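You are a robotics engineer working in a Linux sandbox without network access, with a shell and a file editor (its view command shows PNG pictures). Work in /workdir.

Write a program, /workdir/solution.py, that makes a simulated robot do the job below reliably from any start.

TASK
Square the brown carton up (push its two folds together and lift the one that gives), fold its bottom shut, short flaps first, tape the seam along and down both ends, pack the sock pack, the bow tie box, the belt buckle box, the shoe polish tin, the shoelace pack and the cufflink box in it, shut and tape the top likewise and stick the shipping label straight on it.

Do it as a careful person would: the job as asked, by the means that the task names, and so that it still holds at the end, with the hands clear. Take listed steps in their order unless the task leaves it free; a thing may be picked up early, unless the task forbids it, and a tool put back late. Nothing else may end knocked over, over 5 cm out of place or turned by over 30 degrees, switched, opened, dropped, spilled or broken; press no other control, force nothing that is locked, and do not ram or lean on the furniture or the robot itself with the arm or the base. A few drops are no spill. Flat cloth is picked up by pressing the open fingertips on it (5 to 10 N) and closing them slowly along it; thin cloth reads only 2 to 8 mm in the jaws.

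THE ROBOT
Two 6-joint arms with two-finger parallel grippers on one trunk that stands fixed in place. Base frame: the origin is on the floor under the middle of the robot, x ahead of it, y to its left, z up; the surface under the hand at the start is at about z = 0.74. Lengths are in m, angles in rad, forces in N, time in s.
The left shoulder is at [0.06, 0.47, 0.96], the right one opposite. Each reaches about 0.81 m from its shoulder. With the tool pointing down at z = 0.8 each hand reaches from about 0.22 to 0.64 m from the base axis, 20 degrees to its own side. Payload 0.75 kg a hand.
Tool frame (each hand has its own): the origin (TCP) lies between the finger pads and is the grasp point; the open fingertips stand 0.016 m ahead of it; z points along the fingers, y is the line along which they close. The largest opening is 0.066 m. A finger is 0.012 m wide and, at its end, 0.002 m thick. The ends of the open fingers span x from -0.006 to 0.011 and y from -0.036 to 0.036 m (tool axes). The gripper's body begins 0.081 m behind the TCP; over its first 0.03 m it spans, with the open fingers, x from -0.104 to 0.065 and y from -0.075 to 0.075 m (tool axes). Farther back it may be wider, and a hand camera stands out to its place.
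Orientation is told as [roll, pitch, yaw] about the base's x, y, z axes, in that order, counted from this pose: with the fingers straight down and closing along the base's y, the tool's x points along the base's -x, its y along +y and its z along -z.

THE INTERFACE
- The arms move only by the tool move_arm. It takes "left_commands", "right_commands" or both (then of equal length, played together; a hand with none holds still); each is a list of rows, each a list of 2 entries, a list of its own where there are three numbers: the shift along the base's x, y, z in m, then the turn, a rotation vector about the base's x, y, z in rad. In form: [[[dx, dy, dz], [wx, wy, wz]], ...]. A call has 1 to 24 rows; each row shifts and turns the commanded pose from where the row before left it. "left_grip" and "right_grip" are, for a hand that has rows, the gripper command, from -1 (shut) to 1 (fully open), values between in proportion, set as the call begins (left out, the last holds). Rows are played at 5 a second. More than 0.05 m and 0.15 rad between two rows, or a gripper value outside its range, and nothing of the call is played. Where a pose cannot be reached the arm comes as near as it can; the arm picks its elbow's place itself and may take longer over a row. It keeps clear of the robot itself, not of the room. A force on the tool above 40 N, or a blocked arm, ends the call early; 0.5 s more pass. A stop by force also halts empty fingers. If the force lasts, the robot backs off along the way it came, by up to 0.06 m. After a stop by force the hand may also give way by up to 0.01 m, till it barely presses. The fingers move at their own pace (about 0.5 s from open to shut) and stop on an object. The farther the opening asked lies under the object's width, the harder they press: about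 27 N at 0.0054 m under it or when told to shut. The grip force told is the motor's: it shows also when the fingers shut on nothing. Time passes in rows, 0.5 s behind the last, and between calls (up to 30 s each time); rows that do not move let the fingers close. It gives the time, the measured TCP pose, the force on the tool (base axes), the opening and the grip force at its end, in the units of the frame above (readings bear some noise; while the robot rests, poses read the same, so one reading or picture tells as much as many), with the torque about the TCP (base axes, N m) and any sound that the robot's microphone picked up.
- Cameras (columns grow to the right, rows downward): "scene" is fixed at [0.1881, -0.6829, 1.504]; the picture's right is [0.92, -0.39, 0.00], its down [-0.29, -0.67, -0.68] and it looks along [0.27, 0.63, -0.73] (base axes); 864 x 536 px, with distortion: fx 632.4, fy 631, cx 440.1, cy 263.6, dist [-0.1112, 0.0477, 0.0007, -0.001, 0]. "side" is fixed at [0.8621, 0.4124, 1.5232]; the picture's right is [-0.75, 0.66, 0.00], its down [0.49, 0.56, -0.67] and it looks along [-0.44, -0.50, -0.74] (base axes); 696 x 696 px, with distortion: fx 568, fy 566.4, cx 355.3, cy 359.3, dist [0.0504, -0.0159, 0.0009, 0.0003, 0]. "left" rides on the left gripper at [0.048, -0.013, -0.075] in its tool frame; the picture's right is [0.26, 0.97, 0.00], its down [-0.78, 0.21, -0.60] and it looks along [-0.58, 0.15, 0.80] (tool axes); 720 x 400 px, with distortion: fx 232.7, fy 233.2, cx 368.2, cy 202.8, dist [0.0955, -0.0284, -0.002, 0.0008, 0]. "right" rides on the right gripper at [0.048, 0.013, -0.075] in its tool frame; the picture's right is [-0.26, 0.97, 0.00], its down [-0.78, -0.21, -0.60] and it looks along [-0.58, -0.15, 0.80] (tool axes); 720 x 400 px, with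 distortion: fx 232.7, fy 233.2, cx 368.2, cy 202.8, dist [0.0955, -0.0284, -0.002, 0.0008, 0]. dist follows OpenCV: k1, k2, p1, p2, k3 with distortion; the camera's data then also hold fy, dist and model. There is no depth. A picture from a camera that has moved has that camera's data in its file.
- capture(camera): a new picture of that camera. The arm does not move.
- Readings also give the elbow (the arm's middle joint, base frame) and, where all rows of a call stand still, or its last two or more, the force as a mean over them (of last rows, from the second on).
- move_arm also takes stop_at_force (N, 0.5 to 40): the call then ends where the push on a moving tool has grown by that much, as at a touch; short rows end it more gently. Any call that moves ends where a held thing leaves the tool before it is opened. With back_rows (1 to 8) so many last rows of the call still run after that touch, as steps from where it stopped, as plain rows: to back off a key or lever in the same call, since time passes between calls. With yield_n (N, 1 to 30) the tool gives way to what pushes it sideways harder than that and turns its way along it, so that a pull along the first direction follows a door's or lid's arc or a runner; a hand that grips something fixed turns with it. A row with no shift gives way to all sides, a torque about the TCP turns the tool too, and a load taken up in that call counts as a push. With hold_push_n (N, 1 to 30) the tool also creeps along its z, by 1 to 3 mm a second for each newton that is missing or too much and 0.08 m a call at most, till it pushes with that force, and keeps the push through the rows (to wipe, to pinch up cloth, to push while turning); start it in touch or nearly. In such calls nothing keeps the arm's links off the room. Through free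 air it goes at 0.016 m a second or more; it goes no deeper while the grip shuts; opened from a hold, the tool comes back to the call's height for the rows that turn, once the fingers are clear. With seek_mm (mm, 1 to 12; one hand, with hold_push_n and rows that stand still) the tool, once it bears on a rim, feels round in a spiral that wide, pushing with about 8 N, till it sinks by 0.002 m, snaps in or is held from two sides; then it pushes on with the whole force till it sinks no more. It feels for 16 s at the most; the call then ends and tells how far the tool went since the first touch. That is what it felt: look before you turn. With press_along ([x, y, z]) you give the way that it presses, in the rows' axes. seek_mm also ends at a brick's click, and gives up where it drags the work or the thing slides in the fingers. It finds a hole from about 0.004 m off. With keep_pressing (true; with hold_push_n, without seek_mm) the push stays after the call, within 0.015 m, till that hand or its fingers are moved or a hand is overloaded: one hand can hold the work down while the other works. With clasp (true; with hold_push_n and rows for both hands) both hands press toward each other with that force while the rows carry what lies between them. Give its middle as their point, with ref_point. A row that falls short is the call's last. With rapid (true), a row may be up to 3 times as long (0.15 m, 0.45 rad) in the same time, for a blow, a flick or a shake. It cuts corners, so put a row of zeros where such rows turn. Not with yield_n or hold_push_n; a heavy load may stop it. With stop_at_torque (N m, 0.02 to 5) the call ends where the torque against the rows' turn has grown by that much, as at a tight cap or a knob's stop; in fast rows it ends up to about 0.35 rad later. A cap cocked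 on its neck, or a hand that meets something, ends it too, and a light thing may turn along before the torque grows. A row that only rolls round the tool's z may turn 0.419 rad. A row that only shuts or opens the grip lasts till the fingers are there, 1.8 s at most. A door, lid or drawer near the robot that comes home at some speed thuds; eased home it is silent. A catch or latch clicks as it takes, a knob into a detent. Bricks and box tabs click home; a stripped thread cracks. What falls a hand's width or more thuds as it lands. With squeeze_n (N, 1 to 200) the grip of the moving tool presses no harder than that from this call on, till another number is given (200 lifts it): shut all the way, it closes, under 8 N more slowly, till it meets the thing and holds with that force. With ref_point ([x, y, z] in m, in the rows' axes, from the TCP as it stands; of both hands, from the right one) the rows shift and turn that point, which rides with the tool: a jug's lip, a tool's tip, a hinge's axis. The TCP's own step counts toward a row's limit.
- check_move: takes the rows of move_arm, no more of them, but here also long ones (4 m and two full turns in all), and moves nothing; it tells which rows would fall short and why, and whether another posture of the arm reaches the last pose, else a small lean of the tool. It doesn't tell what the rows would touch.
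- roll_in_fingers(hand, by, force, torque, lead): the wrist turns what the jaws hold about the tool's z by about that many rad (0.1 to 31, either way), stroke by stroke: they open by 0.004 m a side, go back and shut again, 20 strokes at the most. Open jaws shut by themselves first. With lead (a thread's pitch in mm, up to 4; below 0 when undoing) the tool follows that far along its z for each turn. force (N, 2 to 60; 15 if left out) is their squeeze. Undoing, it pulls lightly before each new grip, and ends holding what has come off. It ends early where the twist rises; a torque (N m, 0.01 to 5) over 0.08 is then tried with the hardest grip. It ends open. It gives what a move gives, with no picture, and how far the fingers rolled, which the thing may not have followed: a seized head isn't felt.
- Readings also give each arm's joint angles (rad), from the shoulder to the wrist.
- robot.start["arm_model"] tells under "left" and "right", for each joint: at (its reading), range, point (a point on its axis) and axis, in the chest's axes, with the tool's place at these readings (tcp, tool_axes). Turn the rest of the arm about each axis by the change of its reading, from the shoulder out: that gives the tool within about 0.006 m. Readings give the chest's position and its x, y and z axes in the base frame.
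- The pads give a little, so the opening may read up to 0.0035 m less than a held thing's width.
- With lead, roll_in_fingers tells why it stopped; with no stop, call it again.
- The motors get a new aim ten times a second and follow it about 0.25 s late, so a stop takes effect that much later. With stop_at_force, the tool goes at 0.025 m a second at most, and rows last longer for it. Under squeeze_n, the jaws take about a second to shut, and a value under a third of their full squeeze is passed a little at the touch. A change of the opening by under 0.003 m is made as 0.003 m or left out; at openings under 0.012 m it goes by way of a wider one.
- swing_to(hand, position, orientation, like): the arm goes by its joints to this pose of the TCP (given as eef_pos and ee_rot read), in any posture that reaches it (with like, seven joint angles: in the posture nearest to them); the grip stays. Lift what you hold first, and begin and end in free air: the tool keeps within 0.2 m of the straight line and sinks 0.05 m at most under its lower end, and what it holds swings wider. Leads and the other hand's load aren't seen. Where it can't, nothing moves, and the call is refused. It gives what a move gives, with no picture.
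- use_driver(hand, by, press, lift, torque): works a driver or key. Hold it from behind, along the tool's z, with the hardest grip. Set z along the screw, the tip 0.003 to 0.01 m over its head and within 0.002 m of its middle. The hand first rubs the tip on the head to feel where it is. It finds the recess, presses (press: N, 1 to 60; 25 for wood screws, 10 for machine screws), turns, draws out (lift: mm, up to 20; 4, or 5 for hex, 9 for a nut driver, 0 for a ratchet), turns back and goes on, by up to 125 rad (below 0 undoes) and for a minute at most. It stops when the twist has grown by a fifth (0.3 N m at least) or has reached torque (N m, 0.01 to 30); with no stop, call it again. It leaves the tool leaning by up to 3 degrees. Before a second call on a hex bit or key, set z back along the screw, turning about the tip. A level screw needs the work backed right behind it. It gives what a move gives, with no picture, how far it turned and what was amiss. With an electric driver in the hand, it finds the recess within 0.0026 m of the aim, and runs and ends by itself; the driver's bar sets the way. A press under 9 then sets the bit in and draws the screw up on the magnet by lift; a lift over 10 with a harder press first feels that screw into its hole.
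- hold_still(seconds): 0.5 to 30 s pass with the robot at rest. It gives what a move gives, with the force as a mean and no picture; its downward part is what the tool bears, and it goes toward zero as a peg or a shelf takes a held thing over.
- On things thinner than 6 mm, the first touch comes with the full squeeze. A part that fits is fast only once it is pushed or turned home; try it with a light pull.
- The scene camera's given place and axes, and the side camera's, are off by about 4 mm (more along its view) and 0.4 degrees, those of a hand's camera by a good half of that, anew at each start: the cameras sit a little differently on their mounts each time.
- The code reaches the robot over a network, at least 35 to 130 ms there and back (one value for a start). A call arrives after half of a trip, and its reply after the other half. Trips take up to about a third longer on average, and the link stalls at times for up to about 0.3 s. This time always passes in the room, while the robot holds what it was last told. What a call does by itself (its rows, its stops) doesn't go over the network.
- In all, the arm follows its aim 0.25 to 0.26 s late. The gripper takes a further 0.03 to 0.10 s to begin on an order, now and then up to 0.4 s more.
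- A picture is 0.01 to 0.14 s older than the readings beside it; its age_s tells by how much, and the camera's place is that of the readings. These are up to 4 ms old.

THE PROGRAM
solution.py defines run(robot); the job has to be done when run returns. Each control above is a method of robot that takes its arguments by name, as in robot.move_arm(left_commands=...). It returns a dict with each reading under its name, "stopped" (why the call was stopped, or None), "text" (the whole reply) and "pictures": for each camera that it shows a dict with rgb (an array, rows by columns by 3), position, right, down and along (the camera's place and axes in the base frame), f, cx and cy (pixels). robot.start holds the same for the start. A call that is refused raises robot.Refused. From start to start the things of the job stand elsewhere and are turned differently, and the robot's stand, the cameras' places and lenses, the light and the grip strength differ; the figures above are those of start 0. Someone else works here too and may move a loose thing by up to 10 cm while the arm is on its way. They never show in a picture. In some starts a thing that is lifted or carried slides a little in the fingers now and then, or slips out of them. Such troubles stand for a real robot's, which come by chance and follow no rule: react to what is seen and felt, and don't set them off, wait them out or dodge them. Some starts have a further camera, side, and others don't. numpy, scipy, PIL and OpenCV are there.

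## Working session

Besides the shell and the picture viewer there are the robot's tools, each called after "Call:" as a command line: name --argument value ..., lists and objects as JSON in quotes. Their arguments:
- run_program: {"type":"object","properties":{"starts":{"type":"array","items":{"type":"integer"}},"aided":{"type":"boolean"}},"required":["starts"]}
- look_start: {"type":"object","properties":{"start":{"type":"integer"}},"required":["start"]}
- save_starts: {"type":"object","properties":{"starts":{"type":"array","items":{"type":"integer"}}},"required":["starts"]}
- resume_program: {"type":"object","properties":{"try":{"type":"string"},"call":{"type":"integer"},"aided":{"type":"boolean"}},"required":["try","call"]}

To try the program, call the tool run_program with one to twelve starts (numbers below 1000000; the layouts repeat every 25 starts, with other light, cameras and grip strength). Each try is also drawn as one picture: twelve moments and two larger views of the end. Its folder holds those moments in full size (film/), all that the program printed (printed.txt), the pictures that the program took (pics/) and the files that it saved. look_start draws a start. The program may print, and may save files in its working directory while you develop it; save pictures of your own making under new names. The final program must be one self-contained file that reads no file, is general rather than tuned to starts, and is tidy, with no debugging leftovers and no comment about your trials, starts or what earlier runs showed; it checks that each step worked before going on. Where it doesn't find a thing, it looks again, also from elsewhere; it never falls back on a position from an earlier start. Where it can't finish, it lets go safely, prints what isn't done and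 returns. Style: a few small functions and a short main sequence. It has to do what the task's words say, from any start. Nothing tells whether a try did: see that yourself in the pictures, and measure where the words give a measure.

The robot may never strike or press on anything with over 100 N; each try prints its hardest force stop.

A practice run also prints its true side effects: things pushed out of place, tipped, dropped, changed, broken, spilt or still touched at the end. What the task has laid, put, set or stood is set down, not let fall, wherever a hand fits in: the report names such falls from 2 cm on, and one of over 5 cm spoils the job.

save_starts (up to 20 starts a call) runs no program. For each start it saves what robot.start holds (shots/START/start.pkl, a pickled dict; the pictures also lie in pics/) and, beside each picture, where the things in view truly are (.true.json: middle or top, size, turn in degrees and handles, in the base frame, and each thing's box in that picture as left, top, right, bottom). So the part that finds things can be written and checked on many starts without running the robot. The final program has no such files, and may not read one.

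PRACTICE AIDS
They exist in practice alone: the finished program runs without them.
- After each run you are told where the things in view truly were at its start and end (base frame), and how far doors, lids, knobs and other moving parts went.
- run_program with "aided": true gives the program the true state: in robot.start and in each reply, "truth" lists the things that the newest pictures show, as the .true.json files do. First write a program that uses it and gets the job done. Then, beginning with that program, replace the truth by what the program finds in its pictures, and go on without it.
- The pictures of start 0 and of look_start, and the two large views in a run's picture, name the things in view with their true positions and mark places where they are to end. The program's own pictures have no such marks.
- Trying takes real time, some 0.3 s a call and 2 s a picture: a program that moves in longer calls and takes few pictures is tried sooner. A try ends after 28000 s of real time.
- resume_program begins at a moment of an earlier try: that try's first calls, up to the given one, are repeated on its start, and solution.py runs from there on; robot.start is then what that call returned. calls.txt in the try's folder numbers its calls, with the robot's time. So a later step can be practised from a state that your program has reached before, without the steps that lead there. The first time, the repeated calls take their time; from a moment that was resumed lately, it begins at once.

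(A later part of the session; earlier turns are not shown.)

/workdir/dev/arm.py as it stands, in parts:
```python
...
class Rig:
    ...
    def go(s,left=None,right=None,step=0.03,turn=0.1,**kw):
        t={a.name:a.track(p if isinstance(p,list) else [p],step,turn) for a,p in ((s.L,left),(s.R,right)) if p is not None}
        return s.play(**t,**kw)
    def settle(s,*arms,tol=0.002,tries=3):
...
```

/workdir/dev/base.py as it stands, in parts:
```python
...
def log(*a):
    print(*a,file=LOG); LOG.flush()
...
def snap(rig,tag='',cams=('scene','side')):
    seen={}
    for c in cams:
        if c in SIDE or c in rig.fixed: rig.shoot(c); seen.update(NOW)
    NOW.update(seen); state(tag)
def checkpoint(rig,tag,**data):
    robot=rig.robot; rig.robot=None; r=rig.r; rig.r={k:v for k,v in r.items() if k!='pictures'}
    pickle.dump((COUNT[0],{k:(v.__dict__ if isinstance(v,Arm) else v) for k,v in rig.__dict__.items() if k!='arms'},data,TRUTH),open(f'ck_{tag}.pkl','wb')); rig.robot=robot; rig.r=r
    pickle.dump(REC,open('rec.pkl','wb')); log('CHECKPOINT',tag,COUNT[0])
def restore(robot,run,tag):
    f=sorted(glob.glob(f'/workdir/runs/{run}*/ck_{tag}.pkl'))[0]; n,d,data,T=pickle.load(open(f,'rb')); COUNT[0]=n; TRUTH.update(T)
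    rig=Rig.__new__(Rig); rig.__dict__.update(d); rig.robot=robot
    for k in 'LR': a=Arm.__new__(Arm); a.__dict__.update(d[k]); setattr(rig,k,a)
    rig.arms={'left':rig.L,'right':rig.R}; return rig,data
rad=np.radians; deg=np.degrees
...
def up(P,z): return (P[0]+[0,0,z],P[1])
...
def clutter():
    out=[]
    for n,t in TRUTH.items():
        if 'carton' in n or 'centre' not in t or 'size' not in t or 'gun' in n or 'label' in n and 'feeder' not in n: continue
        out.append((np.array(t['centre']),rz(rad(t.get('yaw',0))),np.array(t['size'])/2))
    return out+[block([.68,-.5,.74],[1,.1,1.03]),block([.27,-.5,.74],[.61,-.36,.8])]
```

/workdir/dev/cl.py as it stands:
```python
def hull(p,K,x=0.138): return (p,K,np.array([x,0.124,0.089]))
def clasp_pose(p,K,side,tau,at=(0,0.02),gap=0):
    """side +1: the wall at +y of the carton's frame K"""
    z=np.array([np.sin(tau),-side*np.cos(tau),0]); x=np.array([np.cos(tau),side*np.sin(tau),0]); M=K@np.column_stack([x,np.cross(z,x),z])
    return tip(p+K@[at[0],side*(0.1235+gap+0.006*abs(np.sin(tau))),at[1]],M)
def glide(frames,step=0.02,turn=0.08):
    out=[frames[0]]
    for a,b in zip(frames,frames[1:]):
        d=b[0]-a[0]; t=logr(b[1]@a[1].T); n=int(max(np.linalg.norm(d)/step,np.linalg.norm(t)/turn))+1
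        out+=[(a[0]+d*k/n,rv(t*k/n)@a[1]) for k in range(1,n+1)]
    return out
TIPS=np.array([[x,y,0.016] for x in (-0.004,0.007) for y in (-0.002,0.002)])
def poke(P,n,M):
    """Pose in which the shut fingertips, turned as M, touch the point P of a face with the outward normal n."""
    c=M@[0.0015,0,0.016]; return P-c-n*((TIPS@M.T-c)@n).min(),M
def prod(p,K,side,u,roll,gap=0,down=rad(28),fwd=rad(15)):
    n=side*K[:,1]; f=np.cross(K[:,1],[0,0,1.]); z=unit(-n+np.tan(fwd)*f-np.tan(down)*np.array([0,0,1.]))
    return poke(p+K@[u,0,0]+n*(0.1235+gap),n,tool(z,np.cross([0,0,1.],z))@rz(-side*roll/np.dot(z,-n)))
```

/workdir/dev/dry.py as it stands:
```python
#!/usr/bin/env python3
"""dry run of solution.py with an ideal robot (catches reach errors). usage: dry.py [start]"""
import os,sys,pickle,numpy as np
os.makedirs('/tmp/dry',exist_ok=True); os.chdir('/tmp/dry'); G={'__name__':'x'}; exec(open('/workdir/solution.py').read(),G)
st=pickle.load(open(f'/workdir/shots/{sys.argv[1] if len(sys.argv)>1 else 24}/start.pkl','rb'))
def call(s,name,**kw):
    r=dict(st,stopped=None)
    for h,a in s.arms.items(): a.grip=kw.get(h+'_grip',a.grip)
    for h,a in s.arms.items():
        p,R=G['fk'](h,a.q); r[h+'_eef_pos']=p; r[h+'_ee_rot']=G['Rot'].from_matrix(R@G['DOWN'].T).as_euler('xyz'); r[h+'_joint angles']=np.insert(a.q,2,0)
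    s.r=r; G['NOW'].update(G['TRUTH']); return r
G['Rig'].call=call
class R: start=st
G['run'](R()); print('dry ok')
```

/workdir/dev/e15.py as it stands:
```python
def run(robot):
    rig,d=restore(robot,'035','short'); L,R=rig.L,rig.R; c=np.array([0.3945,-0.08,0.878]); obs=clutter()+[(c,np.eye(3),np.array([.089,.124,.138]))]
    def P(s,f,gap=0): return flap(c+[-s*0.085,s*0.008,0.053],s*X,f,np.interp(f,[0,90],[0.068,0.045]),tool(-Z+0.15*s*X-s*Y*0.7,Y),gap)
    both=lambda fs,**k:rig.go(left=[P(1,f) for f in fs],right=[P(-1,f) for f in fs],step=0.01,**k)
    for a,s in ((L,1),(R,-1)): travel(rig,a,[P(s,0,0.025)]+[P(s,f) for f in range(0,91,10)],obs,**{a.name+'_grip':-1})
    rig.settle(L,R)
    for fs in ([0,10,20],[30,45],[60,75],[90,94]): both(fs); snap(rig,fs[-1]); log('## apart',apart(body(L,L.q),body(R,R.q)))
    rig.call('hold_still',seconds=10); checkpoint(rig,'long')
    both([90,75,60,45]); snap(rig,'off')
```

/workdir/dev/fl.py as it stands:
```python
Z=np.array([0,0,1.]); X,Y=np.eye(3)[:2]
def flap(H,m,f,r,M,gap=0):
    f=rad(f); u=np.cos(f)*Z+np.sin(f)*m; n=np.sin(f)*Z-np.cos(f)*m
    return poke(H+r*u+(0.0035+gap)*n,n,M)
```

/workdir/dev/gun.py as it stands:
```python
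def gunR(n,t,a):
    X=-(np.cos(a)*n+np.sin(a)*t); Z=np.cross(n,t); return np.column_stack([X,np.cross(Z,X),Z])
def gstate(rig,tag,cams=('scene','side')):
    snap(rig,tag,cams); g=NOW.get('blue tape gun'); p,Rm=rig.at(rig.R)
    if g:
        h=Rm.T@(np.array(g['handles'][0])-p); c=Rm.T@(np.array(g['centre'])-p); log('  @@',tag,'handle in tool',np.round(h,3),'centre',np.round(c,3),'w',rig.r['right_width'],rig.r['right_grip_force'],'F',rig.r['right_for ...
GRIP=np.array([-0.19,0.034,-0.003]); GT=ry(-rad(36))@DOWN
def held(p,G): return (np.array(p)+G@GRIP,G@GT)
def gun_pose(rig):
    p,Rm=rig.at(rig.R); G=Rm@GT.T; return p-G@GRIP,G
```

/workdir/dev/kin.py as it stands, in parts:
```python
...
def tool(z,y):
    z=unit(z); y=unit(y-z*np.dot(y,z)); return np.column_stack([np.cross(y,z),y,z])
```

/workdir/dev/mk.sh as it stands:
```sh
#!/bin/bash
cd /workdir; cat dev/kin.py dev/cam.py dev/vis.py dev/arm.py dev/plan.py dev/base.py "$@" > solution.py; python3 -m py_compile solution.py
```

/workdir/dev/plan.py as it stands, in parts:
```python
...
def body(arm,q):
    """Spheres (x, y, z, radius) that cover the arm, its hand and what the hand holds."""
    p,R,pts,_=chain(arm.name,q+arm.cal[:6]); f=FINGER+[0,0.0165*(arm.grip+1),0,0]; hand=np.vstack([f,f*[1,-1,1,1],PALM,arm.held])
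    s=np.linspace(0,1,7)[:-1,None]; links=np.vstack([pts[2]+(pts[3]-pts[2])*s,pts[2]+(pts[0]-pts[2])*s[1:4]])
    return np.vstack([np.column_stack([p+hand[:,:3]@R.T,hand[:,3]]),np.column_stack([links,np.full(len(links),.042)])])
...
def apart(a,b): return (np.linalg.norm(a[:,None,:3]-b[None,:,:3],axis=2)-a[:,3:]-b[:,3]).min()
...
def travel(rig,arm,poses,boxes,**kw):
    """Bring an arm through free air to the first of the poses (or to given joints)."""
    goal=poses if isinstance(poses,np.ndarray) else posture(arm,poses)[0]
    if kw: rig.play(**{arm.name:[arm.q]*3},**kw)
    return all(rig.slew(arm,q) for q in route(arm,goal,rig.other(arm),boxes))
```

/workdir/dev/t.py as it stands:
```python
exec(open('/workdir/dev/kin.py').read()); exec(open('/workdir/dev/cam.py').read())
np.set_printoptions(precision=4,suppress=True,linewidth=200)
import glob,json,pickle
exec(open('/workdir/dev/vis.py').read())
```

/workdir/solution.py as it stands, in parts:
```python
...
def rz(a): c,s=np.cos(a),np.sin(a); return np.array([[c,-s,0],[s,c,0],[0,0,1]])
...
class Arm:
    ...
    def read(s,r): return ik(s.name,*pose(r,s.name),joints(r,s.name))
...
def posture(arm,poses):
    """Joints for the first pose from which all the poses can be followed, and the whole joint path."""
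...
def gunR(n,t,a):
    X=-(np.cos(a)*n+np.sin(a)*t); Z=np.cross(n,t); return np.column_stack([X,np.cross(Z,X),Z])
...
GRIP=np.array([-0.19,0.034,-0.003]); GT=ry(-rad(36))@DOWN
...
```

Call:
resume_program --try "033_start24" --call 97 --aided true

```text
start 24: the program ran to its end; ended at 213 s after 32 calls; force stops 0; side effects: none; picture: runs/037_start24/film.png
truly, at the start (base frame, m): brown carton middle [0.43, -0.035, 0.742], turned -90.0 degrees; sock pack middle [0.289, 0.184, 0.759], turned 62.0 degrees; brown carton inside top [0.383, -0.035, 0.828], turned -90.0 degrees; bow tie box middle [0.507, 0.162, 0.753], turned 92.0 degrees; belt buckle box middle [0.39, 0.277, 0.752], turned -87.0 degrees; shoe polish tin middle [0.467, 0.264, 0.751], turned 97.0 degrees; shoelace pack middle [0.601, 0.116, 0.75], turned -1.0 degrees; cufflink box middle [0.305, 0.275, 0.755], turned -95.0 degrees; shipping label middle [0.59, 0.225, 0.815], turned -90.0 degrees; small sail middle [0.355, 0.381, 0.779], turned -90.0 degrees; small sail middle [0.355, 0.436, 0.779], turned -90.0 degrees; topmast middle [0.49, 0.355, 0.783], turned -70.0 degrees; brown carton front bottom flap middle [0.334, -0.035, 0.742], turned to 0.0 degrees (shut 90.0, open 0.0); brown carton back bottom flap middle [0.334, -0.205, 0.752], turned to 0.0 degrees (shut 90.0, open 0.0); brown carton left bottom flap middle [0.338, 0.0, 0.749], turned to 0.0 degrees (shut 90.0, open 0.0); brown carton back wall middle [0.43, -0.205, 0.752], turned to 178.0 degrees (shut 90.0, open 0.0)
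truly, at the end (base frame, m): brown carton middle [0.313, -0.076, 0.879], turned -89.0 degrees; sock pack middle [0.289, 0.184, 0.759], turned 62.0 degrees; brown carton inside top [0.399, -0.075, 0.926], turned -89.0 degrees; bow tie box middle [0.507, 0.163, 0.753], turned 92.0 degrees; belt buckle box middle [0.39, 0.277, 0.752], turned -87.0 degrees; shoe polish tin middle [0.467, 0.264, 0.751], turned 97.0 degrees; shoelace pack middle [0.603, 0.117, 0.75], turned -2.0 degrees; cufflink box middle [0.305, 0.275, 0.755], turned -95.0 degrees; shipping label middle [0.59, 0.225, 0.815], turned -90.0 degrees; brown carton back bottom flap middle [0.486, -0.081, 0.975], turned to 0.0 degrees (shut 90.0, open 0.0); brown carton left bottom flap middle [0.397, 0.0, 0.932], turned to 84.9 degrees (shut 90.0, open 0.0); brown carton right bottom flap middle [0.402, -0.158, 0.935], turned to 81.5 degrees (shut 90.0, open 0.0); brown carton front bottom flap middle [0.313, -0.076, 0.975], turned to 0.1 degrees (shut 90.0, open 0.0); brown carton left wall middle [0.398, 0.043, 0.879], turned to 87.9 degrees (shut 90.0, open 0.0); brown carton right wall middle [0.401, -0.2, 0.879], turned to 87.9 degrees (shut 90.0, open 0.0); brown carton back wall middle [0.486, -0.081, 0.879], turned to 92.1 degrees (shut 90.0, open 0.0)
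truly, parts that move: brown carton front bottom flap turns from 90 (shut) to 0 (open) degrees: 0 at the start, 0 to 0.1 on the way, 0.1 at the end; brown carton back bottom flap turns from 90 (shut) to 0 (open) degrees: 0 at the start, 0 to 0 on the way, 0 at the end; brown carton left bottom flap turns from 90 (shut) to 0 (open) degrees: 0 at the start, 0 to 141.9 on the way, 84.9 at the end; brown carton back wall turns from 90 (shut) to 0 (open) degrees: 178 at the start, 91.3 to 178 on the way, 92.1 at the end; brown carton right bottom flap turns from 90 (shut) to 0 (open) degrees: 0 at the start, 0 to 136.4 on the way, 81.5 at the end; brown carton right wall turns from 90 (shut) to 0 (open) degrees: 88.7 at the start, 87.9 to 88.7 on the way, 87.9 at the end; brown carton left wall turns from 90 (shut) to 0 (open) degrees: 88.7 at the start, 87.9 to 88.7 on the way, 87.9 at the end; brown carton left top flap turns from 90 (shut) to 0 (open) degrees: 0 at the start, 0 to 0 on the way, 0 at the end
```

```bash
cd /workdir; W=170 dev/lg '## [0-9]|!!|CHECK' | head -40
```

```text
 ## 108 120 ([0.309,-0.077,0.879],-90.0,90) inside [0.396,-0.076,0.926] | wall 88.5 88.5 | bot 0.1 108.6 0 105.9 | top . . . . | gun None
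 ## 112 off ([0.312,-0.077,0.879],-90.0,90) inside [0.399,-0.076,0.926] | wall 88.4 88.4 | bot 0.1 63.8 0 62.1 | top . . . . | gun None
 ## 115 135 ([0.31,-0.077,0.879],-90.0,90) inside [0.397,-0.076,0.926] | wall 88.3 88.3 | bot . 121.8 0 118.2 | top . 0 . . | gun None
 ## 119 off ([0.313,-0.077,0.879],-90.0,90) inside [0.4,-0.076,0.926] | wall 88.2 88.2 | bot 0.1 73 0 70.4 | top . . . . | gun None
 ## 122 150 ([0.31,-0.077,0.879],-89.0,90) inside [0.397,-0.076,0.926] | wall 88 88 | bot . 140.1 0 134.7 | top . 0 . . | gun None
 ## 126 off ([0.313,-0.076,0.879],-89.0,90) inside [0.399,-0.075,0.926] | wall 87.9 87.9 | bot 0.1 84.9 0 81.5 | top . . . . | gun None
 ## 129 off ([0.313,-0.076,0.879],-89.0,90) inside [0.399,-0.075,0.926] | wall 87.9 87.9 | bot 0.1 84.9 0 81.5 | top . . . . | gun None
CHECKPOINT short 129
```

```bash
cd /workdir; sed -i "s/restore(robot,'035','short')/restore(robot,'037','short')/; s/c=np.array(\[0.3945,-0.08,0.878\])/c=np.array([0.3995,-0.0785,0.878])/; s/s\*0.008,0.053/s*0.002,0.053/" dev/e15.py; dev/mk.sh dev/cl.py dev/gun.py dev/fl.py dev/e15.py; python3 dev/dry.py 2>&1 | tail -3; grep apart /tmp/dry/log.txt
```

```text
dry ok
## apart 0.052336380341102794
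## apart 0.02942129710226437
## apart 0.02436979421522962
## apart 0.02457981873463231
```

Call:
resume_program --try "037_start24" --call 129 --aided true

```text
start 24: the program ran to its end; ended at 243 s after 25 calls; force stops 0; side effects: prize carton back bottom is still touched; prize carton front bottom is still touched; picture: runs/038_start24/film.png
truly, at the start (base frame, m): brown carton middle [0.43, -0.035, 0.742], turned -90.0 degrees; sock pack middle [0.289, 0.184, 0.759], turned 62.0 degrees; brown carton inside top [0.383, -0.035, 0.828], turned -90.0 degrees; bow tie box middle [0.507, 0.162, 0.753], turned 92.0 degrees; belt buckle box middle [0.39, 0.277, 0.752], turned -87.0 degrees; shoe polish tin middle [0.467, 0.264, 0.751], turned 97.0 degrees; shoelace pack middle [0.601, 0.116, 0.75], turned -1.0 degrees; cufflink box middle [0.305, 0.275, 0.755], turned -95.0 degrees; shipping label middle [0.59, 0.225, 0.815], turned -90.0 degrees; small sail middle [0.355, 0.381, 0.779], turned -90.0 degrees; small sail middle [0.355, 0.436, 0.779], turned -90.0 degrees; topmast middle [0.49, 0.355, 0.783], turned -70.0 degrees; brown carton front bottom flap middle [0.334, -0.035, 0.742], turned to 0.0 degrees (shut 90.0, open 0.0); brown carton back bottom flap middle [0.334, -0.205, 0.752], turned to 0.0 degrees (shut 90.0, open 0.0); brown carton left bottom flap middle [0.338, 0.0, 0.749], turned to 0.0 degrees (shut 90.0, open 0.0); brown carton back wall middle [0.43, -0.205, 0.752], turned to 178.0 degrees (shut 90.0, open 0.0)
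truly, at the end (base frame, m): brown carton middle [0.311, -0.088, 0.879], turned -91.0 degrees; sock pack middle [0.289, 0.184, 0.759], turned 62.0 degrees; brown carton inside top [0.398, -0.089, 0.926], turned -91.0 degrees; bow tie box middle [0.507, 0.163, 0.753], turned 92.0 degrees; belt buckle box middle [0.39, 0.277, 0.752], turned -87.0 degrees; shoe polish tin middle [0.467, 0.264, 0.751], turned 97.0 degrees; shoelace pack middle [0.603, 0.117, 0.75], turned -2.0 degrees; cufflink box middle [0.305, 0.275, 0.755], turned -95.0 degrees; shipping label middle [0.59, 0.225, 0.815], turned -90.0 degrees; brown carton front bottom flap middle [0.331, -0.088, 0.97], turned to 27.5 degrees (shut 90.0, open 0.0); brown carton back bottom flap middle [0.458, -0.091, 0.966], turned to 38.2 degrees (shut 90.0, open 0.0); brown carton left bottom flap middle [0.399, -0.011, 0.931], turned to 86.0 degrees (shut 90.0, open 0.0); brown carton right bottom flap middle [0.397, -0.168, 0.931], turned to 86.5 degrees (shut 90.0, open 0.0); brown carton back wall middle [0.485, -0.091, 0.879], turned to 90.3 degrees (shut 90.0, open 0.0); brown carton left wall middle [0.4, 0.032, 0.879], turned to 89.7 degrees (shut 90.0, open 0.0); brown carton right wall middle [0.396, -0.212, 0.879], turned to 89.7 degrees (shut 90.0, open 0.0)
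truly, parts that move: brown carton front bottom flap turns from 90 (shut) to 0 (open) degrees: 0 at the start, 0 to 34.2 on the way, 27.5 at the end; brown carton back bottom flap turns from 90 (shut) to 0 (open) degrees: 0 at the start, 0 to 49.9 on the way, 38.2 at the end; brown carton left bottom flap turns from 90 (shut) to 0 (open) degrees: 0 at the start, 0 to 141.9 on the way, 86 at the end; brown carton back wall turns from 90 (shut) to 0 (open) degrees: 178 at the start, 90 to 178 on the way, 90.3 at the end; brown carton right bottom flap turns from 90 (shut) to 0 (open) degrees: 0 at the start, 0 to 136.4 on the way, 86.5 at the end; brown carton right wall turns from 90 (shut) to 0 (open) degrees: 88.7 at the start, 87.9 to 89.9 on the way, 89.7 at the end; brown carton left wall turns from 90 (shut) to 0 (open) degrees: 88.7 at the start, 87.9 to 89.9 on the way, 89.7 at the end; brown carton left top flap turns from 90 (shut) to 0 (open) degrees: 0 at the start, 0 to 0 on the way, 0 at the end
```

```bash
cd /workdir; W=170 dev/lg '## [0-9]|!!|CHECK' | head -40;  python3 dev/mont.py 0 side 0.8 5 150,120,530,520
```

```text
 ## 141 20 ([0.308,-0.081,0.879],-91.0,90) inside [0.394,-0.083,0.926] | wall 88.9 88.9 | bot 9.9 84.8 9.3 81.6 | top . . . . | gun None
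 ## 144 45 ([0.301,-0.086,0.879],-91.0,90) inside [0.387,-0.087,0.926] | wall 89.4 89.4 | bot 22.1 84.8 14.3 81.9 | top . . . . | gun None
 ## 147 75 ([0.301,-0.088,0.879],-91.0,90) inside [0.388,-0.089,0.926] | wall 89.5 89.5 | bot 24.6 84.9 17.9 82.7 | top . . . . | gun None
 ## 150 94 ([0.305,-0.089,0.879],-91.0,90) inside [0.392,-0.09,0.926] | wall 89.9 89.9 | bot 27.5 84.8 27.5 84.4 | top . . . . | gun None
CHECKPOINT long 151
 ## 154 off ([0.311,-0.088,0.879],-91.0,90) inside [0.398,-0.089,0.926] | wall 89.7 89.7 | bot 27.5 86 38.2 86.5 | top . . . . | gun None
/workdir/runs/038_start24 6
```

View /workdir/v/m.png

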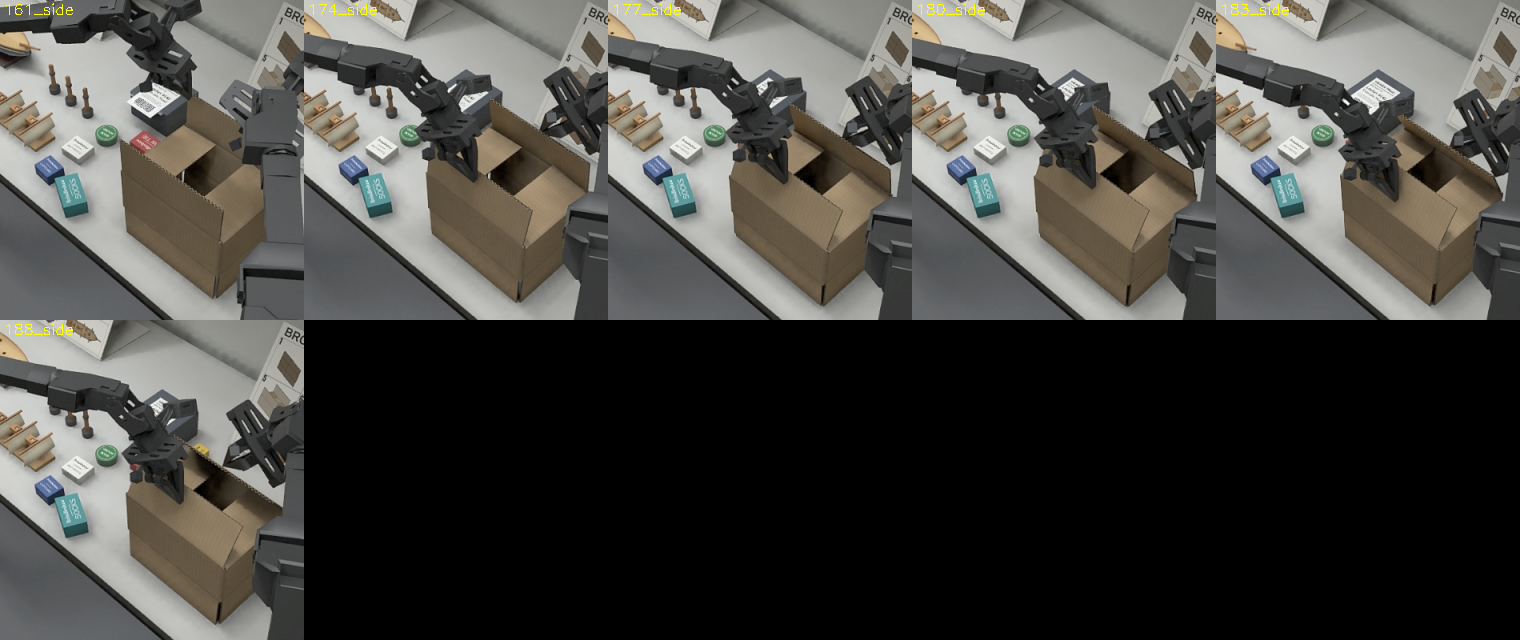

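```bash
cd /workdir; W=150 dev/lg '^1[012][0-9] [lr] at' 037 | sed -n 6,30p;  W=150 dev/lg '^1[345][0-9] [lr] at' 038 | tail -12; python3 dev/mont.py 37 side 1.5 3 200,170,480,420 5:8
```

```text
104 l at [0.434 0.078 1.008] err [1 0 0] rot [3 6 6] F [-7.5,8.6,-2.6] w 0.0 q [0.77 0.26 1.53 0.12 0.75 0.59]
105 l at [ 0.439 -0.01 0.957] err [6 1 9] rot [-14 -18 6] F [-7.0,10.9,0.9] w 0.0 q [ 0.95 0.61 1.11 -0.22 0.96 0.97]
105 r at [ 0.436 -0.147 0.956] err [3 3 9] rot [ 12 -17 0] F [-3.9,-5.7,2.8] w 0.0 q [ 0.77 0.19 1.77 -0.19 0.64 0.78]
106 l at [ 0.434 -0.005 0.931] err [ 1 -5 6] rot [-15 -14 -3] F [-6.3,9.4,1.5] w 0.0 q [ 0.98 0.68 1.06 -0.31 1.06 1.05]
106 r at [ 0.433 -0.152 0.932] err [0 8 7] rot [ 16 -15 17] F [-5.1,-3.1,2.5] w 0.0 q [ 0.81 0.25 1.76 -0.36 0.7 0.94]
110 l at [ 0.435 -0.001 0.973] err [ 2 1 -3] rot [2 4 1] F [9.6,-13.4,0.9] w 0.0 q [ 0.92 0.53 1.2 -0.11 0.89 0.87]
110 r at [ 0.433 -0.157 0.978] err [0 0 3] rot [ 2 -4 2] F [6.0,6.6,-0.9] w 0.0 q [ 0.71 0.12 1.81 -0.01 0.62 0.59]
113 l at [0.432 0. 0.922] err [-1 -6 5] rot [-18 -9 -8] F [-7.2,9.9,0.1] w 0.0 q [ 1. 0.72 1. -0.36 1.17 1.08]
113 r at [ 0.432 -0.159 0.924] err [-1 8 7] rot [ 17 -13 18] F [-3.8,-2.9,2.5] w 0.0 q [ 0.83 0.28 1.74 -0.45 0.78 1.03]
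117 l at [ 0.437 -0.001 0.973] err [ 4 1 -3] rot [5 4 5] F [10.3,-13.7,1.1] w 0.0 q [ 0.91 0.54 1.18 -0.11 0.9 0.87]
117 r at [ 0.435 -0.158 0.977] err [2 0 1] rot [ 1 -6 -1] F [7.0,7.4,-0.8] w 0.0 q [ 0.71 0.13 1.8 -0.02 0.62 0.59]
120 l at [0.431 0.01 0.912] err [-2 -4 3] rot [ -6 -10 -10] F [2.8,-5.1,5.5] w 0.0 q [ 1. 0.72 1.03 -0.39 1.17 1.09]
120 r at [ 0.431 -0.166 0.913] err [-2 8 4] rot [ 3 -6 23] F [1.4,4.2,5.4] w 0.0 q [ 0.83 0.29 1.75 -0.48 0.79 1.05]
124 l at [ 0.436 -0.002 0.973] err [ 3 0 -3] rot [0 4 2] F [8.8,-13.7,1.3] w 0.0 q [ 0.92 0.54 1.19 -0.11 0.89 0.87]
124 r at [ 0.434 -0.158 0.979] err [ 1 -1 3] rot [ 4 -6 5] F [5.9,7.8,0.2] w 0.0 q [ 0.71 0.12 1.81 -0.01 0.62 0.58]
127 l at [ 0.436 -0.001 1.075] err [3 2 0] rot [-4 3 -1] F [-10.4,14.2,-7.2] w 0.0 q [ 0.91 0.54 0.84 -0.08 1.23 0.82]
127 r at [ 0.436 -0.16 1.079] err [ 4 -2 3] rot [-3 -8 -4] F [1.6,0.3,-4.2] w 0.0 q [ 0.71 0.06 1.54 -0.03 0.95 0.61]
137 r at [ 0.524 -0.091 1.007] err [ 2 -1 -5] rot [-3 1 -7] F [19.7,12.2,4.5] w 0.0 q [0.52 0.82 0.59 0.53 1.53 0.61]
138 r at [ 0.522 -0.09 1.017] err [0 0 5] rot [ 8 -4 7] F [-2.6,-1.7,-4.7] w 0.0 q [0.53 0.82 0.56 0.54 1.55 0.61]
139 l at [ 0.313 -0.073 1.02 ] err [-14 -6 13] rot [-16 -2 -17] F [-10.6,12.6,-0.6] w 0.0 q [1.06 0.47 1.16 0.24 0.95 0.9 ]
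139 r at [ 0.483 -0.097 1.011] err [ 8 -7 5] rot [ 10 -13 -18] F [16.5,6.7,2.2] w 0.0 q [0.55 0.57 1.02 0.54 1.33 0.53]
142 l at [ 0.323 -0.08 1.012] err [-26 -13 23] rot [-29 0 -33] F [-13.6,13.0,4.9] w 0.0 q [1.05 0.51 1.12 0.27 0.95 0.86]
142 r at [ 0.472 -0.104 1.005] err [ 18 -14 16] rot [ 22 -35 -46] F [19.0,6.2,5.7] w 0.0 q [0.56 0.49 1.19 0.55 1.23 0.49]
145 l at [ 0.323 -0.089 1.006] err [-36 -22 44] rot [-67 -12 -51] F [-11.7,5.2,21.1] w 0.0 q [1.05 0.53 1.13 0.31 0.89 0.81]
145 r at [ 0.469 -0.105 1.005] err [ 27 -15 43] rot [ 68 -83 -67] F [19.4,4.1,20.5] w 0.0 q [0.56 0.43 1.29 0.59 1.12 0.43]
148 l at [ 0.32 -0.092 0.98 ] err [-39 -25 33] rot [-59 -7 -58] F [-7.1,-3.4,13.9] w 0.0 q [1.05 0.55 1.18 0.33 0.83 0.79]
148 r at [ 0.473 -0.104 0.984] err [ 31 -14 38] rot [ 65 -72 -77] F [13.5,-2.5,22.4] w 0.0 q [0.55 0.46 1.31 0.6 1.09 0.41]
152 l at [ 0.334 -0.078 1. ] err [-14 -11 11] rot [-19 -3 -15] F [-2.1,1.1,-4.2] w 0.0 q [1.03 0.54 1.12 0.27 0.93 0.85]
152 r at [ 0.456 -0.093 0.997] err [ 2 -4 8] rot [ 7 -13 -8] F [-8.8,-7.0,-0.9] w 0.0 q [0.59 0.49 1.2 0.55 1.24 0.49]
/workdir/runs/037_start24 3
```

View /workdir/v/m.png

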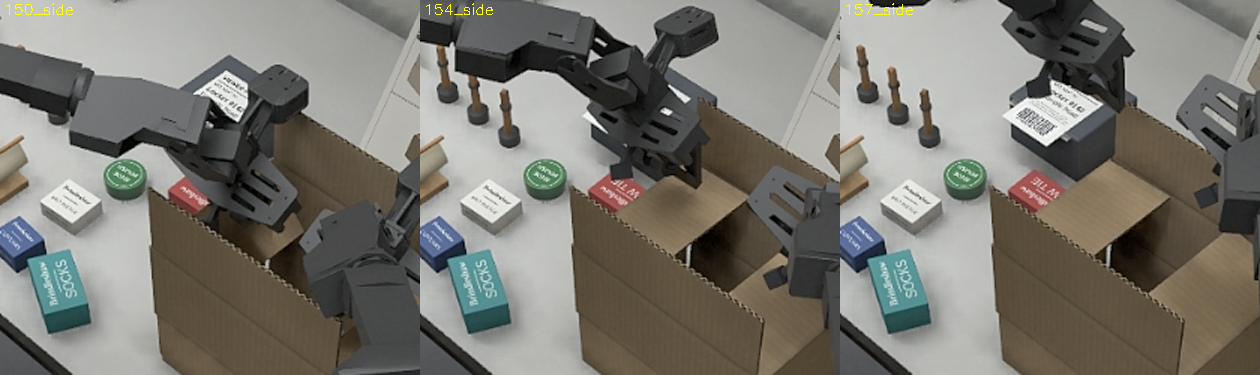

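```bash
cd /workdir; cat >> dev/fl.py <<'E'
def fold(rig,P,m,fs,F):
    """P(s,f) pose of hand s; m(s) inward direction"""
    f=rad(fs[-1])
    for a,s in ((rig.L,1),(rig.R,-1)): a.push=-F*(np.sin(f)*Z-np.cos(f)*m(s))
    return rig.go(left=[P(1,f) for f in fs],right=[P(-1,f) for f in fs],step=0.01)
E
cat > dev/e14.py <<'E'
def run(robot):
    rig,d=restore(robot,'033','stand'); L,R=rig.L,rig.R; c=np.array([0.396,-0.079,0.878]); obs=clutter()+[(c,np.eye(3),np.array([.089,.124,.138]))]
    def P(s,f,gap=0): return flap(c+[0.042,s*0.12,0.049],-s*Y,f,np.interp(f,[0,90,130],[0.068,0.055,0.045]),tool(-Z+0.48*X-s*Y*np.interp(f,[0,60,110,140,160],[0.6,0.45,0.25,0.03,-0.1]),Y),gap)
    both=lambda fs,F:fold(rig,P,lambda s:-s*Y,list(fs),F)
    for a,s in ((L,1),(R,-1)): travel(rig,a,[P(s,0,0.025)]+[P(s,f) for f in range(0,161,10)],obs,**{a.name+'_grip':-1})
    rig.settle(L,R); both([0,10,20],2); both(range(30,91,15),3); both([105,120,135],4); both([145,156],4); snap(rig,'deep'); log('## apart',apart(body(L,L.q),body(R,R.q)))
    rig.call('hold_still',seconds=6); both(range(150,74,-15),0)
    rig.go(left=up(P(1,60),0.1),right=up(P(-1,60),0.1)); snap(rig,'off'); checkpoint(rig,'short')
    c=np.array(NOW['brown carton']['centre']); c=np.array([c[0]+0.0868,c[1]-0.002,0.878])
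    def P(s,f,gap=0): return flap(c+[-s*0.085,s*0.002,0.053],s*X,f,np.interp(f,[0,90],[0.068,0.048]),tool(-Z+0.15*s*X-s*Y*0.7,Y),gap)
    both=lambda fs,F:fold(rig,P,lambda s:s*X,list(fs),F)
    for a,s in ((L,1),(R,-1)): travel(rig,a,[P(s,0,0.025)]+[P(s,f) for f in range(0,91,10)],obs)
    rig.settle(L,R)
    for fs,F in (([0,10,20],3),([30,45],4),([60,75],5),([85,90],7)): both(fs,F); snap(rig,fs[-1])
    rig.call('hold_still',seconds=6); checkpoint(rig,'long')
    both([90,75,60,45],0); snap(rig,'off'); checkpoint(rig,'open')
E
dev/mk.sh dev/cl.py dev/gun.py dev/fl.py dev/e14.py; python3 dev/dry.py 2>&1 | tail -3; grep apart /tmp/dry/log.txt
```

```text
dry ok
## apart 0.011250386074638768
```

Call:
resume_program --try "033_start24" --call 97 --aided true

```text
start 24: the program ran to its end; ended at 217 s after 41 calls; force stops 0; side effects: none; picture: runs/039_start24/film.png
truly, at the start (base frame, m): brown carton middle [0.43, -0.035, 0.742], turned -90.0 degrees; sock pack middle [0.289, 0.184, 0.759], turned 62.0 degrees; brown carton inside top [0.383, -0.035, 0.828], turned -90.0 degrees; bow tie box middle [0.507, 0.162, 0.753], turned 92.0 degrees; belt buckle box middle [0.39, 0.277, 0.752], turned -87.0 degrees; shoe polish tin middle [0.467, 0.264, 0.751], turned 97.0 degrees; shoelace pack middle [0.601, 0.116, 0.75], turned -1.0 degrees; cufflink box middle [0.305, 0.275, 0.755], turned -95.0 degrees; shipping label middle [0.59, 0.225, 0.815], turned -90.0 degrees; small sail middle [0.355, 0.381, 0.779], turned -90.0 degrees; small sail middle [0.355, 0.436, 0.779], turned -90.0 degrees; topmast middle [0.49, 0.355, 0.783], turned -70.0 degrees; brown carton front bottom flap middle [0.334, -0.035, 0.742], turned to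 0.0 degrees (shut 90.0, open 0.0); brown carton back bottom flap middle [0.334, -0.205, 0.752], turned to 0.0 degrees (shut 90.0, open 0.0); brown carton left bottom flap middle [0.338, 0.0, 0.749], turned to 0.0 degrees (shut 90.0, open 0.0); brown carton back wall middle [0.43, -0.205, 0.752], turned to 178.0 degrees (shut 90.0, open 0.0)
truly, at the end (base frame, m): brown carton middle [0.307, -0.075, 0.879], turned -92.0 degrees; sock pack middle [0.289, 0.184, 0.759], turned 62.0 degrees; brown carton inside top [0.393, -0.078, 0.926], turned -92.0 degrees; bow tie box middle [0.507, 0.163, 0.753], turned 92.0 degrees; belt buckle box middle [0.39, 0.277, 0.752], turned -87.0 degrees; shoe polish tin middle [0.467, 0.264, 0.751], turned 97.0 degrees; shoelace pack middle [0.603, 0.117, 0.75], turned -2.0 degrees; cufflink box middle [0.305, 0.275, 0.755], turned -95.0 degrees; shipping label middle [0.59, 0.225, 0.815], turned -90.0 degrees; brown carton back bottom flap middle [0.446, -0.086, 0.958], turned to 52.6 degrees (shut 90.0, open 0.0); brown carton front bottom flap middle [0.341, -0.076, 0.958], turned to 52.5 degrees (shut 90.0, open 0.0); brown carton left bottom flap middle [0.394, -0.003, 0.926], turned to 92.9 degrees (shut 90.0, open 0.0); brown carton right bottom flap middle [0.392, -0.16, 0.929], turned to 89.2 degrees (shut 90.0, open 0.0); brown carton back wall middle [0.48, -0.087, 0.879], turned to 92.3 degrees (shut 90.0, open 0.0); brown carton left wall middle [0.397, 0.04, 0.879], turned to 87.7 degrees (shut 90.0, open 0.0); brown carton right wall middle [0.389, -0.203, 0.879], turned to 87.7 degrees (shut 90.0, open 0.0)
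truly, parts that move: brown carton front bottom flap turns from 90 (shut) to 0 (open) degrees: 0 at the start, 0 to 90.3 on the way, 52.5 at the end; brown carton back bottom flap turns from 90 (shut) to 0 (open) degrees: 0 at the start, 0 to 90.3 on the way, 52.6 at the end; brown carton left bottom flap turns from 90 (shut) to 0 (open) degrees: 0 at the start, 0 to 154.8 on the way, 92.9 at the end; brown carton back wall turns from 90 (shut) to 0 (open) degrees: 178 at the start, 91.3 to 178 on the way, 92.3 at the end; brown carton right bottom flap turns from 90 (shut) to 0 (open) degrees: 0 at the start, 0 to 148.2 on the way, 89.2 at the end; brown carton right wall turns from 90 (shut) to 0 (open) degrees: 88.7 at the start, 87.7 to 88.7 on the way, 87.7 at the end; brown carton left wall turns from 90 (shut) to 0 (open) degrees: 88.7 at the start, 87.7 to 88.7 on the way, 87.7 at the end; brown carton left top flap turns from 90 (shut) to 0 (open) degrees: 0 at the start, 0 to 0 on the way, 0 at the end
```

```bash
cd /workdir; W=170 dev/lg '## [0-9]|!!|CHECK' | head -40;  python3 dev/mont.py 0 side 0.8 4 150,120,530,520
```

```text
 ## 110 deep ([0.311,-0.078,0.879],-89.0,90) inside [0.397,-0.077,0.926] | wall 88.5 88.5 | bot . 154.7 0 148.2 | top . 0 . . | gun None
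 ## 115 off ([0.311,-0.077,0.879],-89.0,90) inside [0.398,-0.077,0.926] | wall 88.5 88.5 | bot 0.1 93 0 88.8 | top . . . . | gun None
CHECKPOINT short 115
 ## 125 20 ([0.307,-0.079,0.879],-92.0,90) inside [0.394,-0.082,0.926] | wall 88.6 88.6 | bot 17.3 92.9 13.5 88.8 | top . . . . | gun None
 ## 128 45 ([0.306,-0.079,0.879],-92.0,90) inside [0.393,-0.082,0.926] | wall 88.4 88.4 | bot 35 92.9 35.5 88.8 | top . . . . | gun None
 ## 131 75 ([0.306,-0.076,0.879],-92.0,90) inside [0.393,-0.079,0.926] | wall 87.7 87.7 | bot 70.6 92.9 69.8 89.3 | top . . . . | gun None
 ## 134 90 ([0.306,-0.075,0.879],-92.0,90) inside [0.393,-0.078,0.926] | wall 87.7 87.7 | bot 89.4 92.9 90.3 90.1 | top . . . . | gun None
CHECKPOINT long 135
 ## 138 off ([0.307,-0.075,0.879],-92.0,90) inside [0.393,-0.078,0.926] | wall 87.7 87.7 | bot 52.5 92.9 52.6 89.2 | top . . . . | gun None
CHECKPOINT open 138
/workdir/runs/039_start24 8
```

View /workdir/v/m.png

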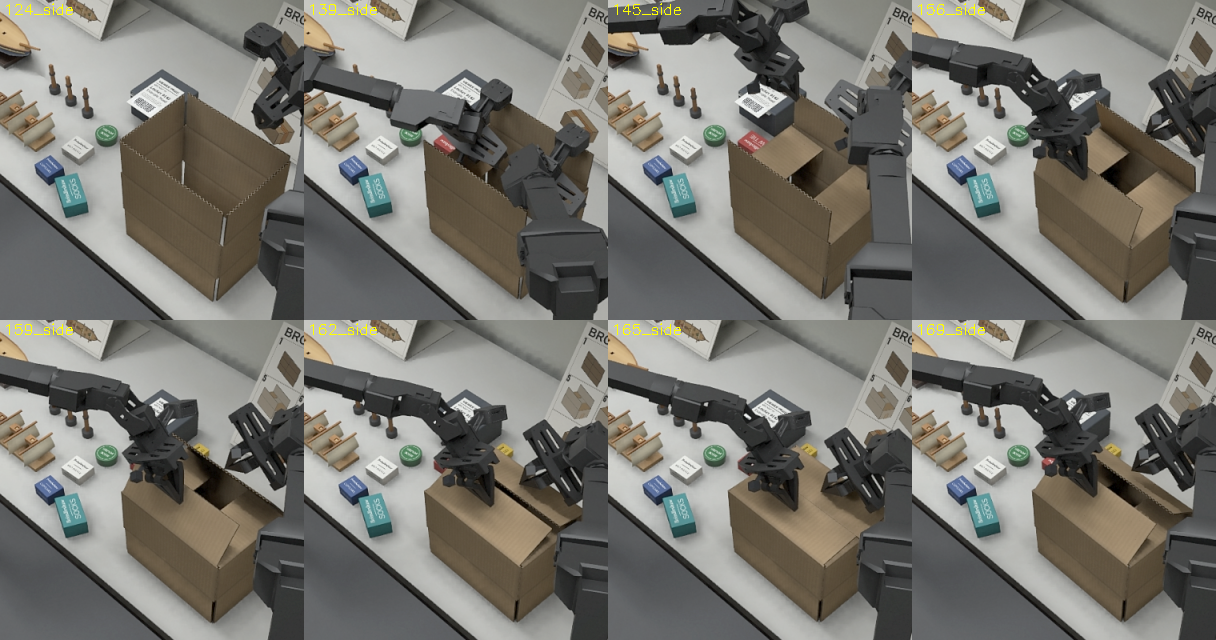

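```bash
cd /workdir; ls v | head -80; ls runs/025_start24/pics | head -60; cat dev/a7.py | head -40
```

```text
cal.pkl
card.png
m.png
m2.png
044_side.json
044_side.png
052_side.json
052_side.png
055_side.json
055_side.png
056_right.json
056_right.png
058_side.json
058_side.png
059_scene.json
059_scene.png
060_right.json
060_right.png
063_side.json
063_side.png
064_scene.json
064_scene.png
065_right.json
065_right.png
069_scene.json
069_scene.png
070_left.json
070_left.png
073_scene.json
073_scene.png
074_left.json
074_left.png
077_scene.json
077_scene.png
078_left.json
078_left.png
081_scene.json
081_scene.png
082_left.json
082_left.png
084_scene.json
084_scene.png
085_left.json
085_left.png
exec(open('/workdir/dev/t.py').read()); exec(open('/workdir/dev/arm.py').read()); rad=np.radians
def gunR(n,t,a):
    X=-(np.cos(a)*n+np.sin(a)*t); Z=np.cross(n,t); return np.column_stack([X,np.cross(Z,X),Z])
Z=np.array([0,0,1.])
def path(c,psi,top,A0=0,A1=70):
    t=rz(psi)@[0,1,0]; o=np.array([c[0],c[1],top]); pts=[(-.135,-.06,A0),(-.135,0,A0),(-.12,.011,A0)]+[(s,.011,A0+(A1-A0)*(s+.12)/.24) for s in np.linspace(-.1,.12,8)]+[(.135,0,A1),(.135,-.06,A1)]
    return [(o+t*s+Z*h,gunR(Z,t,rad(a))) for s,h,a in pts]
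def score(P,GT,GR,h='right'):
    best=(-9,None)
    for near in ([0,0,1.5,0,1,0],[0,0,1.5,0,-1,0],[0,0,1.5,2,1,-2],[0,0,1.5,-2,1,2],[0,0,1.5,2,-1,-2],[0,0,1.5,-2,-1,2]):
        q=np.array(near,float); Q=[]
        for p,G in P:
            q=ik(h,p+G@GR,G@GT,q)
            if q is None: return best
            Q.append(q)
        Q=np.array(Q); m=min((Q-LO).min(),(HI-Q).min(),np.abs(Q[:,4]).min()-0.1,Q[:,2].min()-0.6,(1.2-np.abs(np.diff(Q,axis=0)).max()))
        if m>best[0]: best=(m,Q)
    return best
if __name__=='__main__':
  for name,GT,GR in [('cam36',ry(-rad(36))@DOWN,[-.19,.034,0]),('d405_36',ry(-rad(36))@DOWN@rz(np.pi),[-.19,.034,0]),('cam0',DOWN,[-.19,.034,0]),('d405_0',DOWN@rz(np.pi),[-.19,.034,0])]:
    for top in (.853,.935):
        print(name,top)
        for c in [(.42,-.15),(.42,-.05),(.42,.05),(.5,-.1)]:
            print('  ',c,' '.join('%5.2f'%score(path(c,rad(psi),top),GT,np.array(GR))[0] for psi in range(-40,131,15)))
  print(list(range(-40,131,15)))
```

```bash
cd /workdir; python3 - <<'E'
import cv2,numpy as np
a=cv2.imread('runs/025_start24/pics/056_right.png'); b=cv2.imread('runs/025_start24/pics/074_left.png'); c=cv2.imread('runs/025_start24/pics/085_left.png'); d=cv2.imread('v/card.png')
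g=lambda im:(255*(im/255.)**0.65).astype(np.uint8)
d=cv2.resize(d,(720,400))
cv2.imwrite('v/m.png',np.vstack([np.hstack([g(a),g(b)]),np.hstack([g(c),d])]))
E
```

```text
(no output)
```

View /workdir/v/m.png

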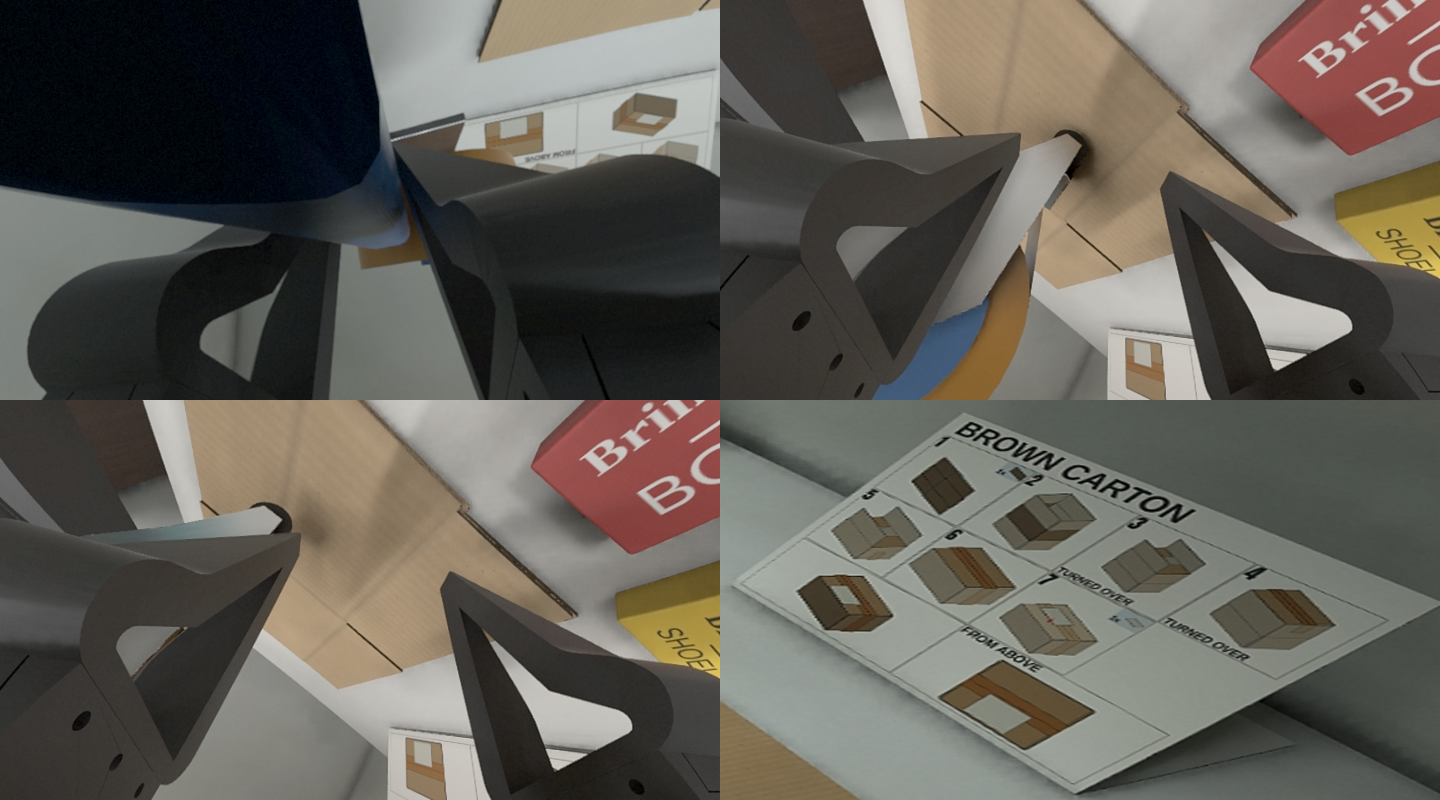

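```bash
cd /workdir; cat > /tmp/a.py <<'E'
import os,pickle
os.makedirs('/tmp/dry',exist_ok=True); os.chdir('/tmp/dry'); exec(open('/workdir/solution.py').read())
rig,d=restore(None,'039','open'); L,R=rig.L,rig.R; o=np.array([.393,-.081,.935])
for name,gt in (('cam',GT),('d405',GT@rz(np.pi))):
 for sg in (1,-1):
  t=sg*Y; print(name,sg)
  for s,h in ((-.135,-.05),(-.12,.011),(0,.011),(.12,.011),(.135,-.05)):
    row=''
    for a in range(-30,100,15):
        G=gunR(Z,t,rad(a)); P=(o+t*s+Z*h+G@GRIP,G@gt)
        try: q=posture(R,[P,P])[0]; row+=' %4.1f,%4.1f,%4.1f|'%tuple(q[3:])
        except Unreachable: row+='               |'
    print(s,row)
E
python3 /tmp/a.py
```

```text
cam 1
-0.135  -0.6, 0.1,-1.9| -0.9, 0.6,-1.7| -1.0, 0.9,-1.8| -1.1, 1.2,-1.9| -1.1, 1.4,-2.0| -1.2, 1.6,-2.2| -1.3, 1.7,-2.4| -1.4, 1.8,-2.6|               |
-0.12  -0.4, 0.4,-2.1| -0.8, 0.7,-1.9| -0.9, 1.1,-1.9| -1.0, 1.3,-2.0| -1.1, 1.5,-2.2| -1.2, 1.7,-2.4| -1.3, 1.8,-2.6| -1.5, 1.9,-2.9|               |
0  -1.0, 0.6,-1.4| -0.9, 0.9,-1.6| -0.9, 1.2,-1.9| -1.0, 1.5,-2.1|               |               |               |               |               |
0.12  -1.1, 0.8,-1.2| -0.9, 1.1,-1.6| -0.9, 1.5,-2.0|               |               |               |               |               |               |
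0.135  -1.2, 0.7,-1.0| -1.0, 1.0,-1.5| -0.9, 1.4,-1.8|               |               |               |               |               |               |
cam -1
-0.135                |               |               |               |               |               |  1.1, 2.0, 0.1|  1.2, 2.0,-0.3|  1.2, 2.0,-0.6|
-0.12                |               |               |               |               |               |  1.2, 2.1, 0.3|  1.2, 2.0,-0.2|  1.2, 2.0,-0.5|
0                |               |               |               |               |               |               |  1.0, 2.2,-0.4|               |
0.12                |               |               |               |               |               |               |               |               |
0.135                |               |               |               |               |               |               |               |               |
d405 1
-0.135  -0.6, 0.1, 1.2| -0.9, 0.6, 1.4| -1.0, 0.9, 1.4| -1.1, 1.2, 1.3| -1.1, 1.4, 1.1| -1.2, 1.6, 0.9| -1.3, 1.7, 0.7| -1.4, 1.8, 0.5|               |
-0.12  -0.4, 0.4, 1.1| -0.8, 0.7, 1.3| -0.9, 1.1, 1.2| -1.0, 1.3, 1.1| -1.1, 1.5, 0.9| -1.2, 1.7, 0.7| -1.3, 1.8, 0.5| -1.5, 1.9, 0.3|               |
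0  -1.0, 0.6, 1.8| -0.9, 0.9, 1.5| -0.9, 1.2, 1.3| -1.0, 1.5, 1.0|               |               |               |               |               |
0.12  -1.1, 0.8, 1.9| -0.9, 1.1, 1.5| -0.9, 1.5, 1.1|               |               |               |               |               |               |
0.135  -1.2, 0.7, 2.2| -1.0, 1.0, 1.7| -0.9, 1.4, 1.3|               |               |               |               |               |               |
d405 -1
-0.135                |               |               |               |               |               |  1.1, 2.0,-3.0|  1.2, 2.0, 2.9|  1.2, 2.0, 2.5|
-0.12                |               |               |               |               |               |  1.2, 2.1,-2.9|  1.2, 2.0, 3.0|  1.2, 2.0, 2.6|
0                |               |               |               |               |               |               |  1.0, 2.2, 2.8|               |
0.12                |               |               |               |               |               |               |               |               |
0.135                |               |               |               |               |               |               |               |               |
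```

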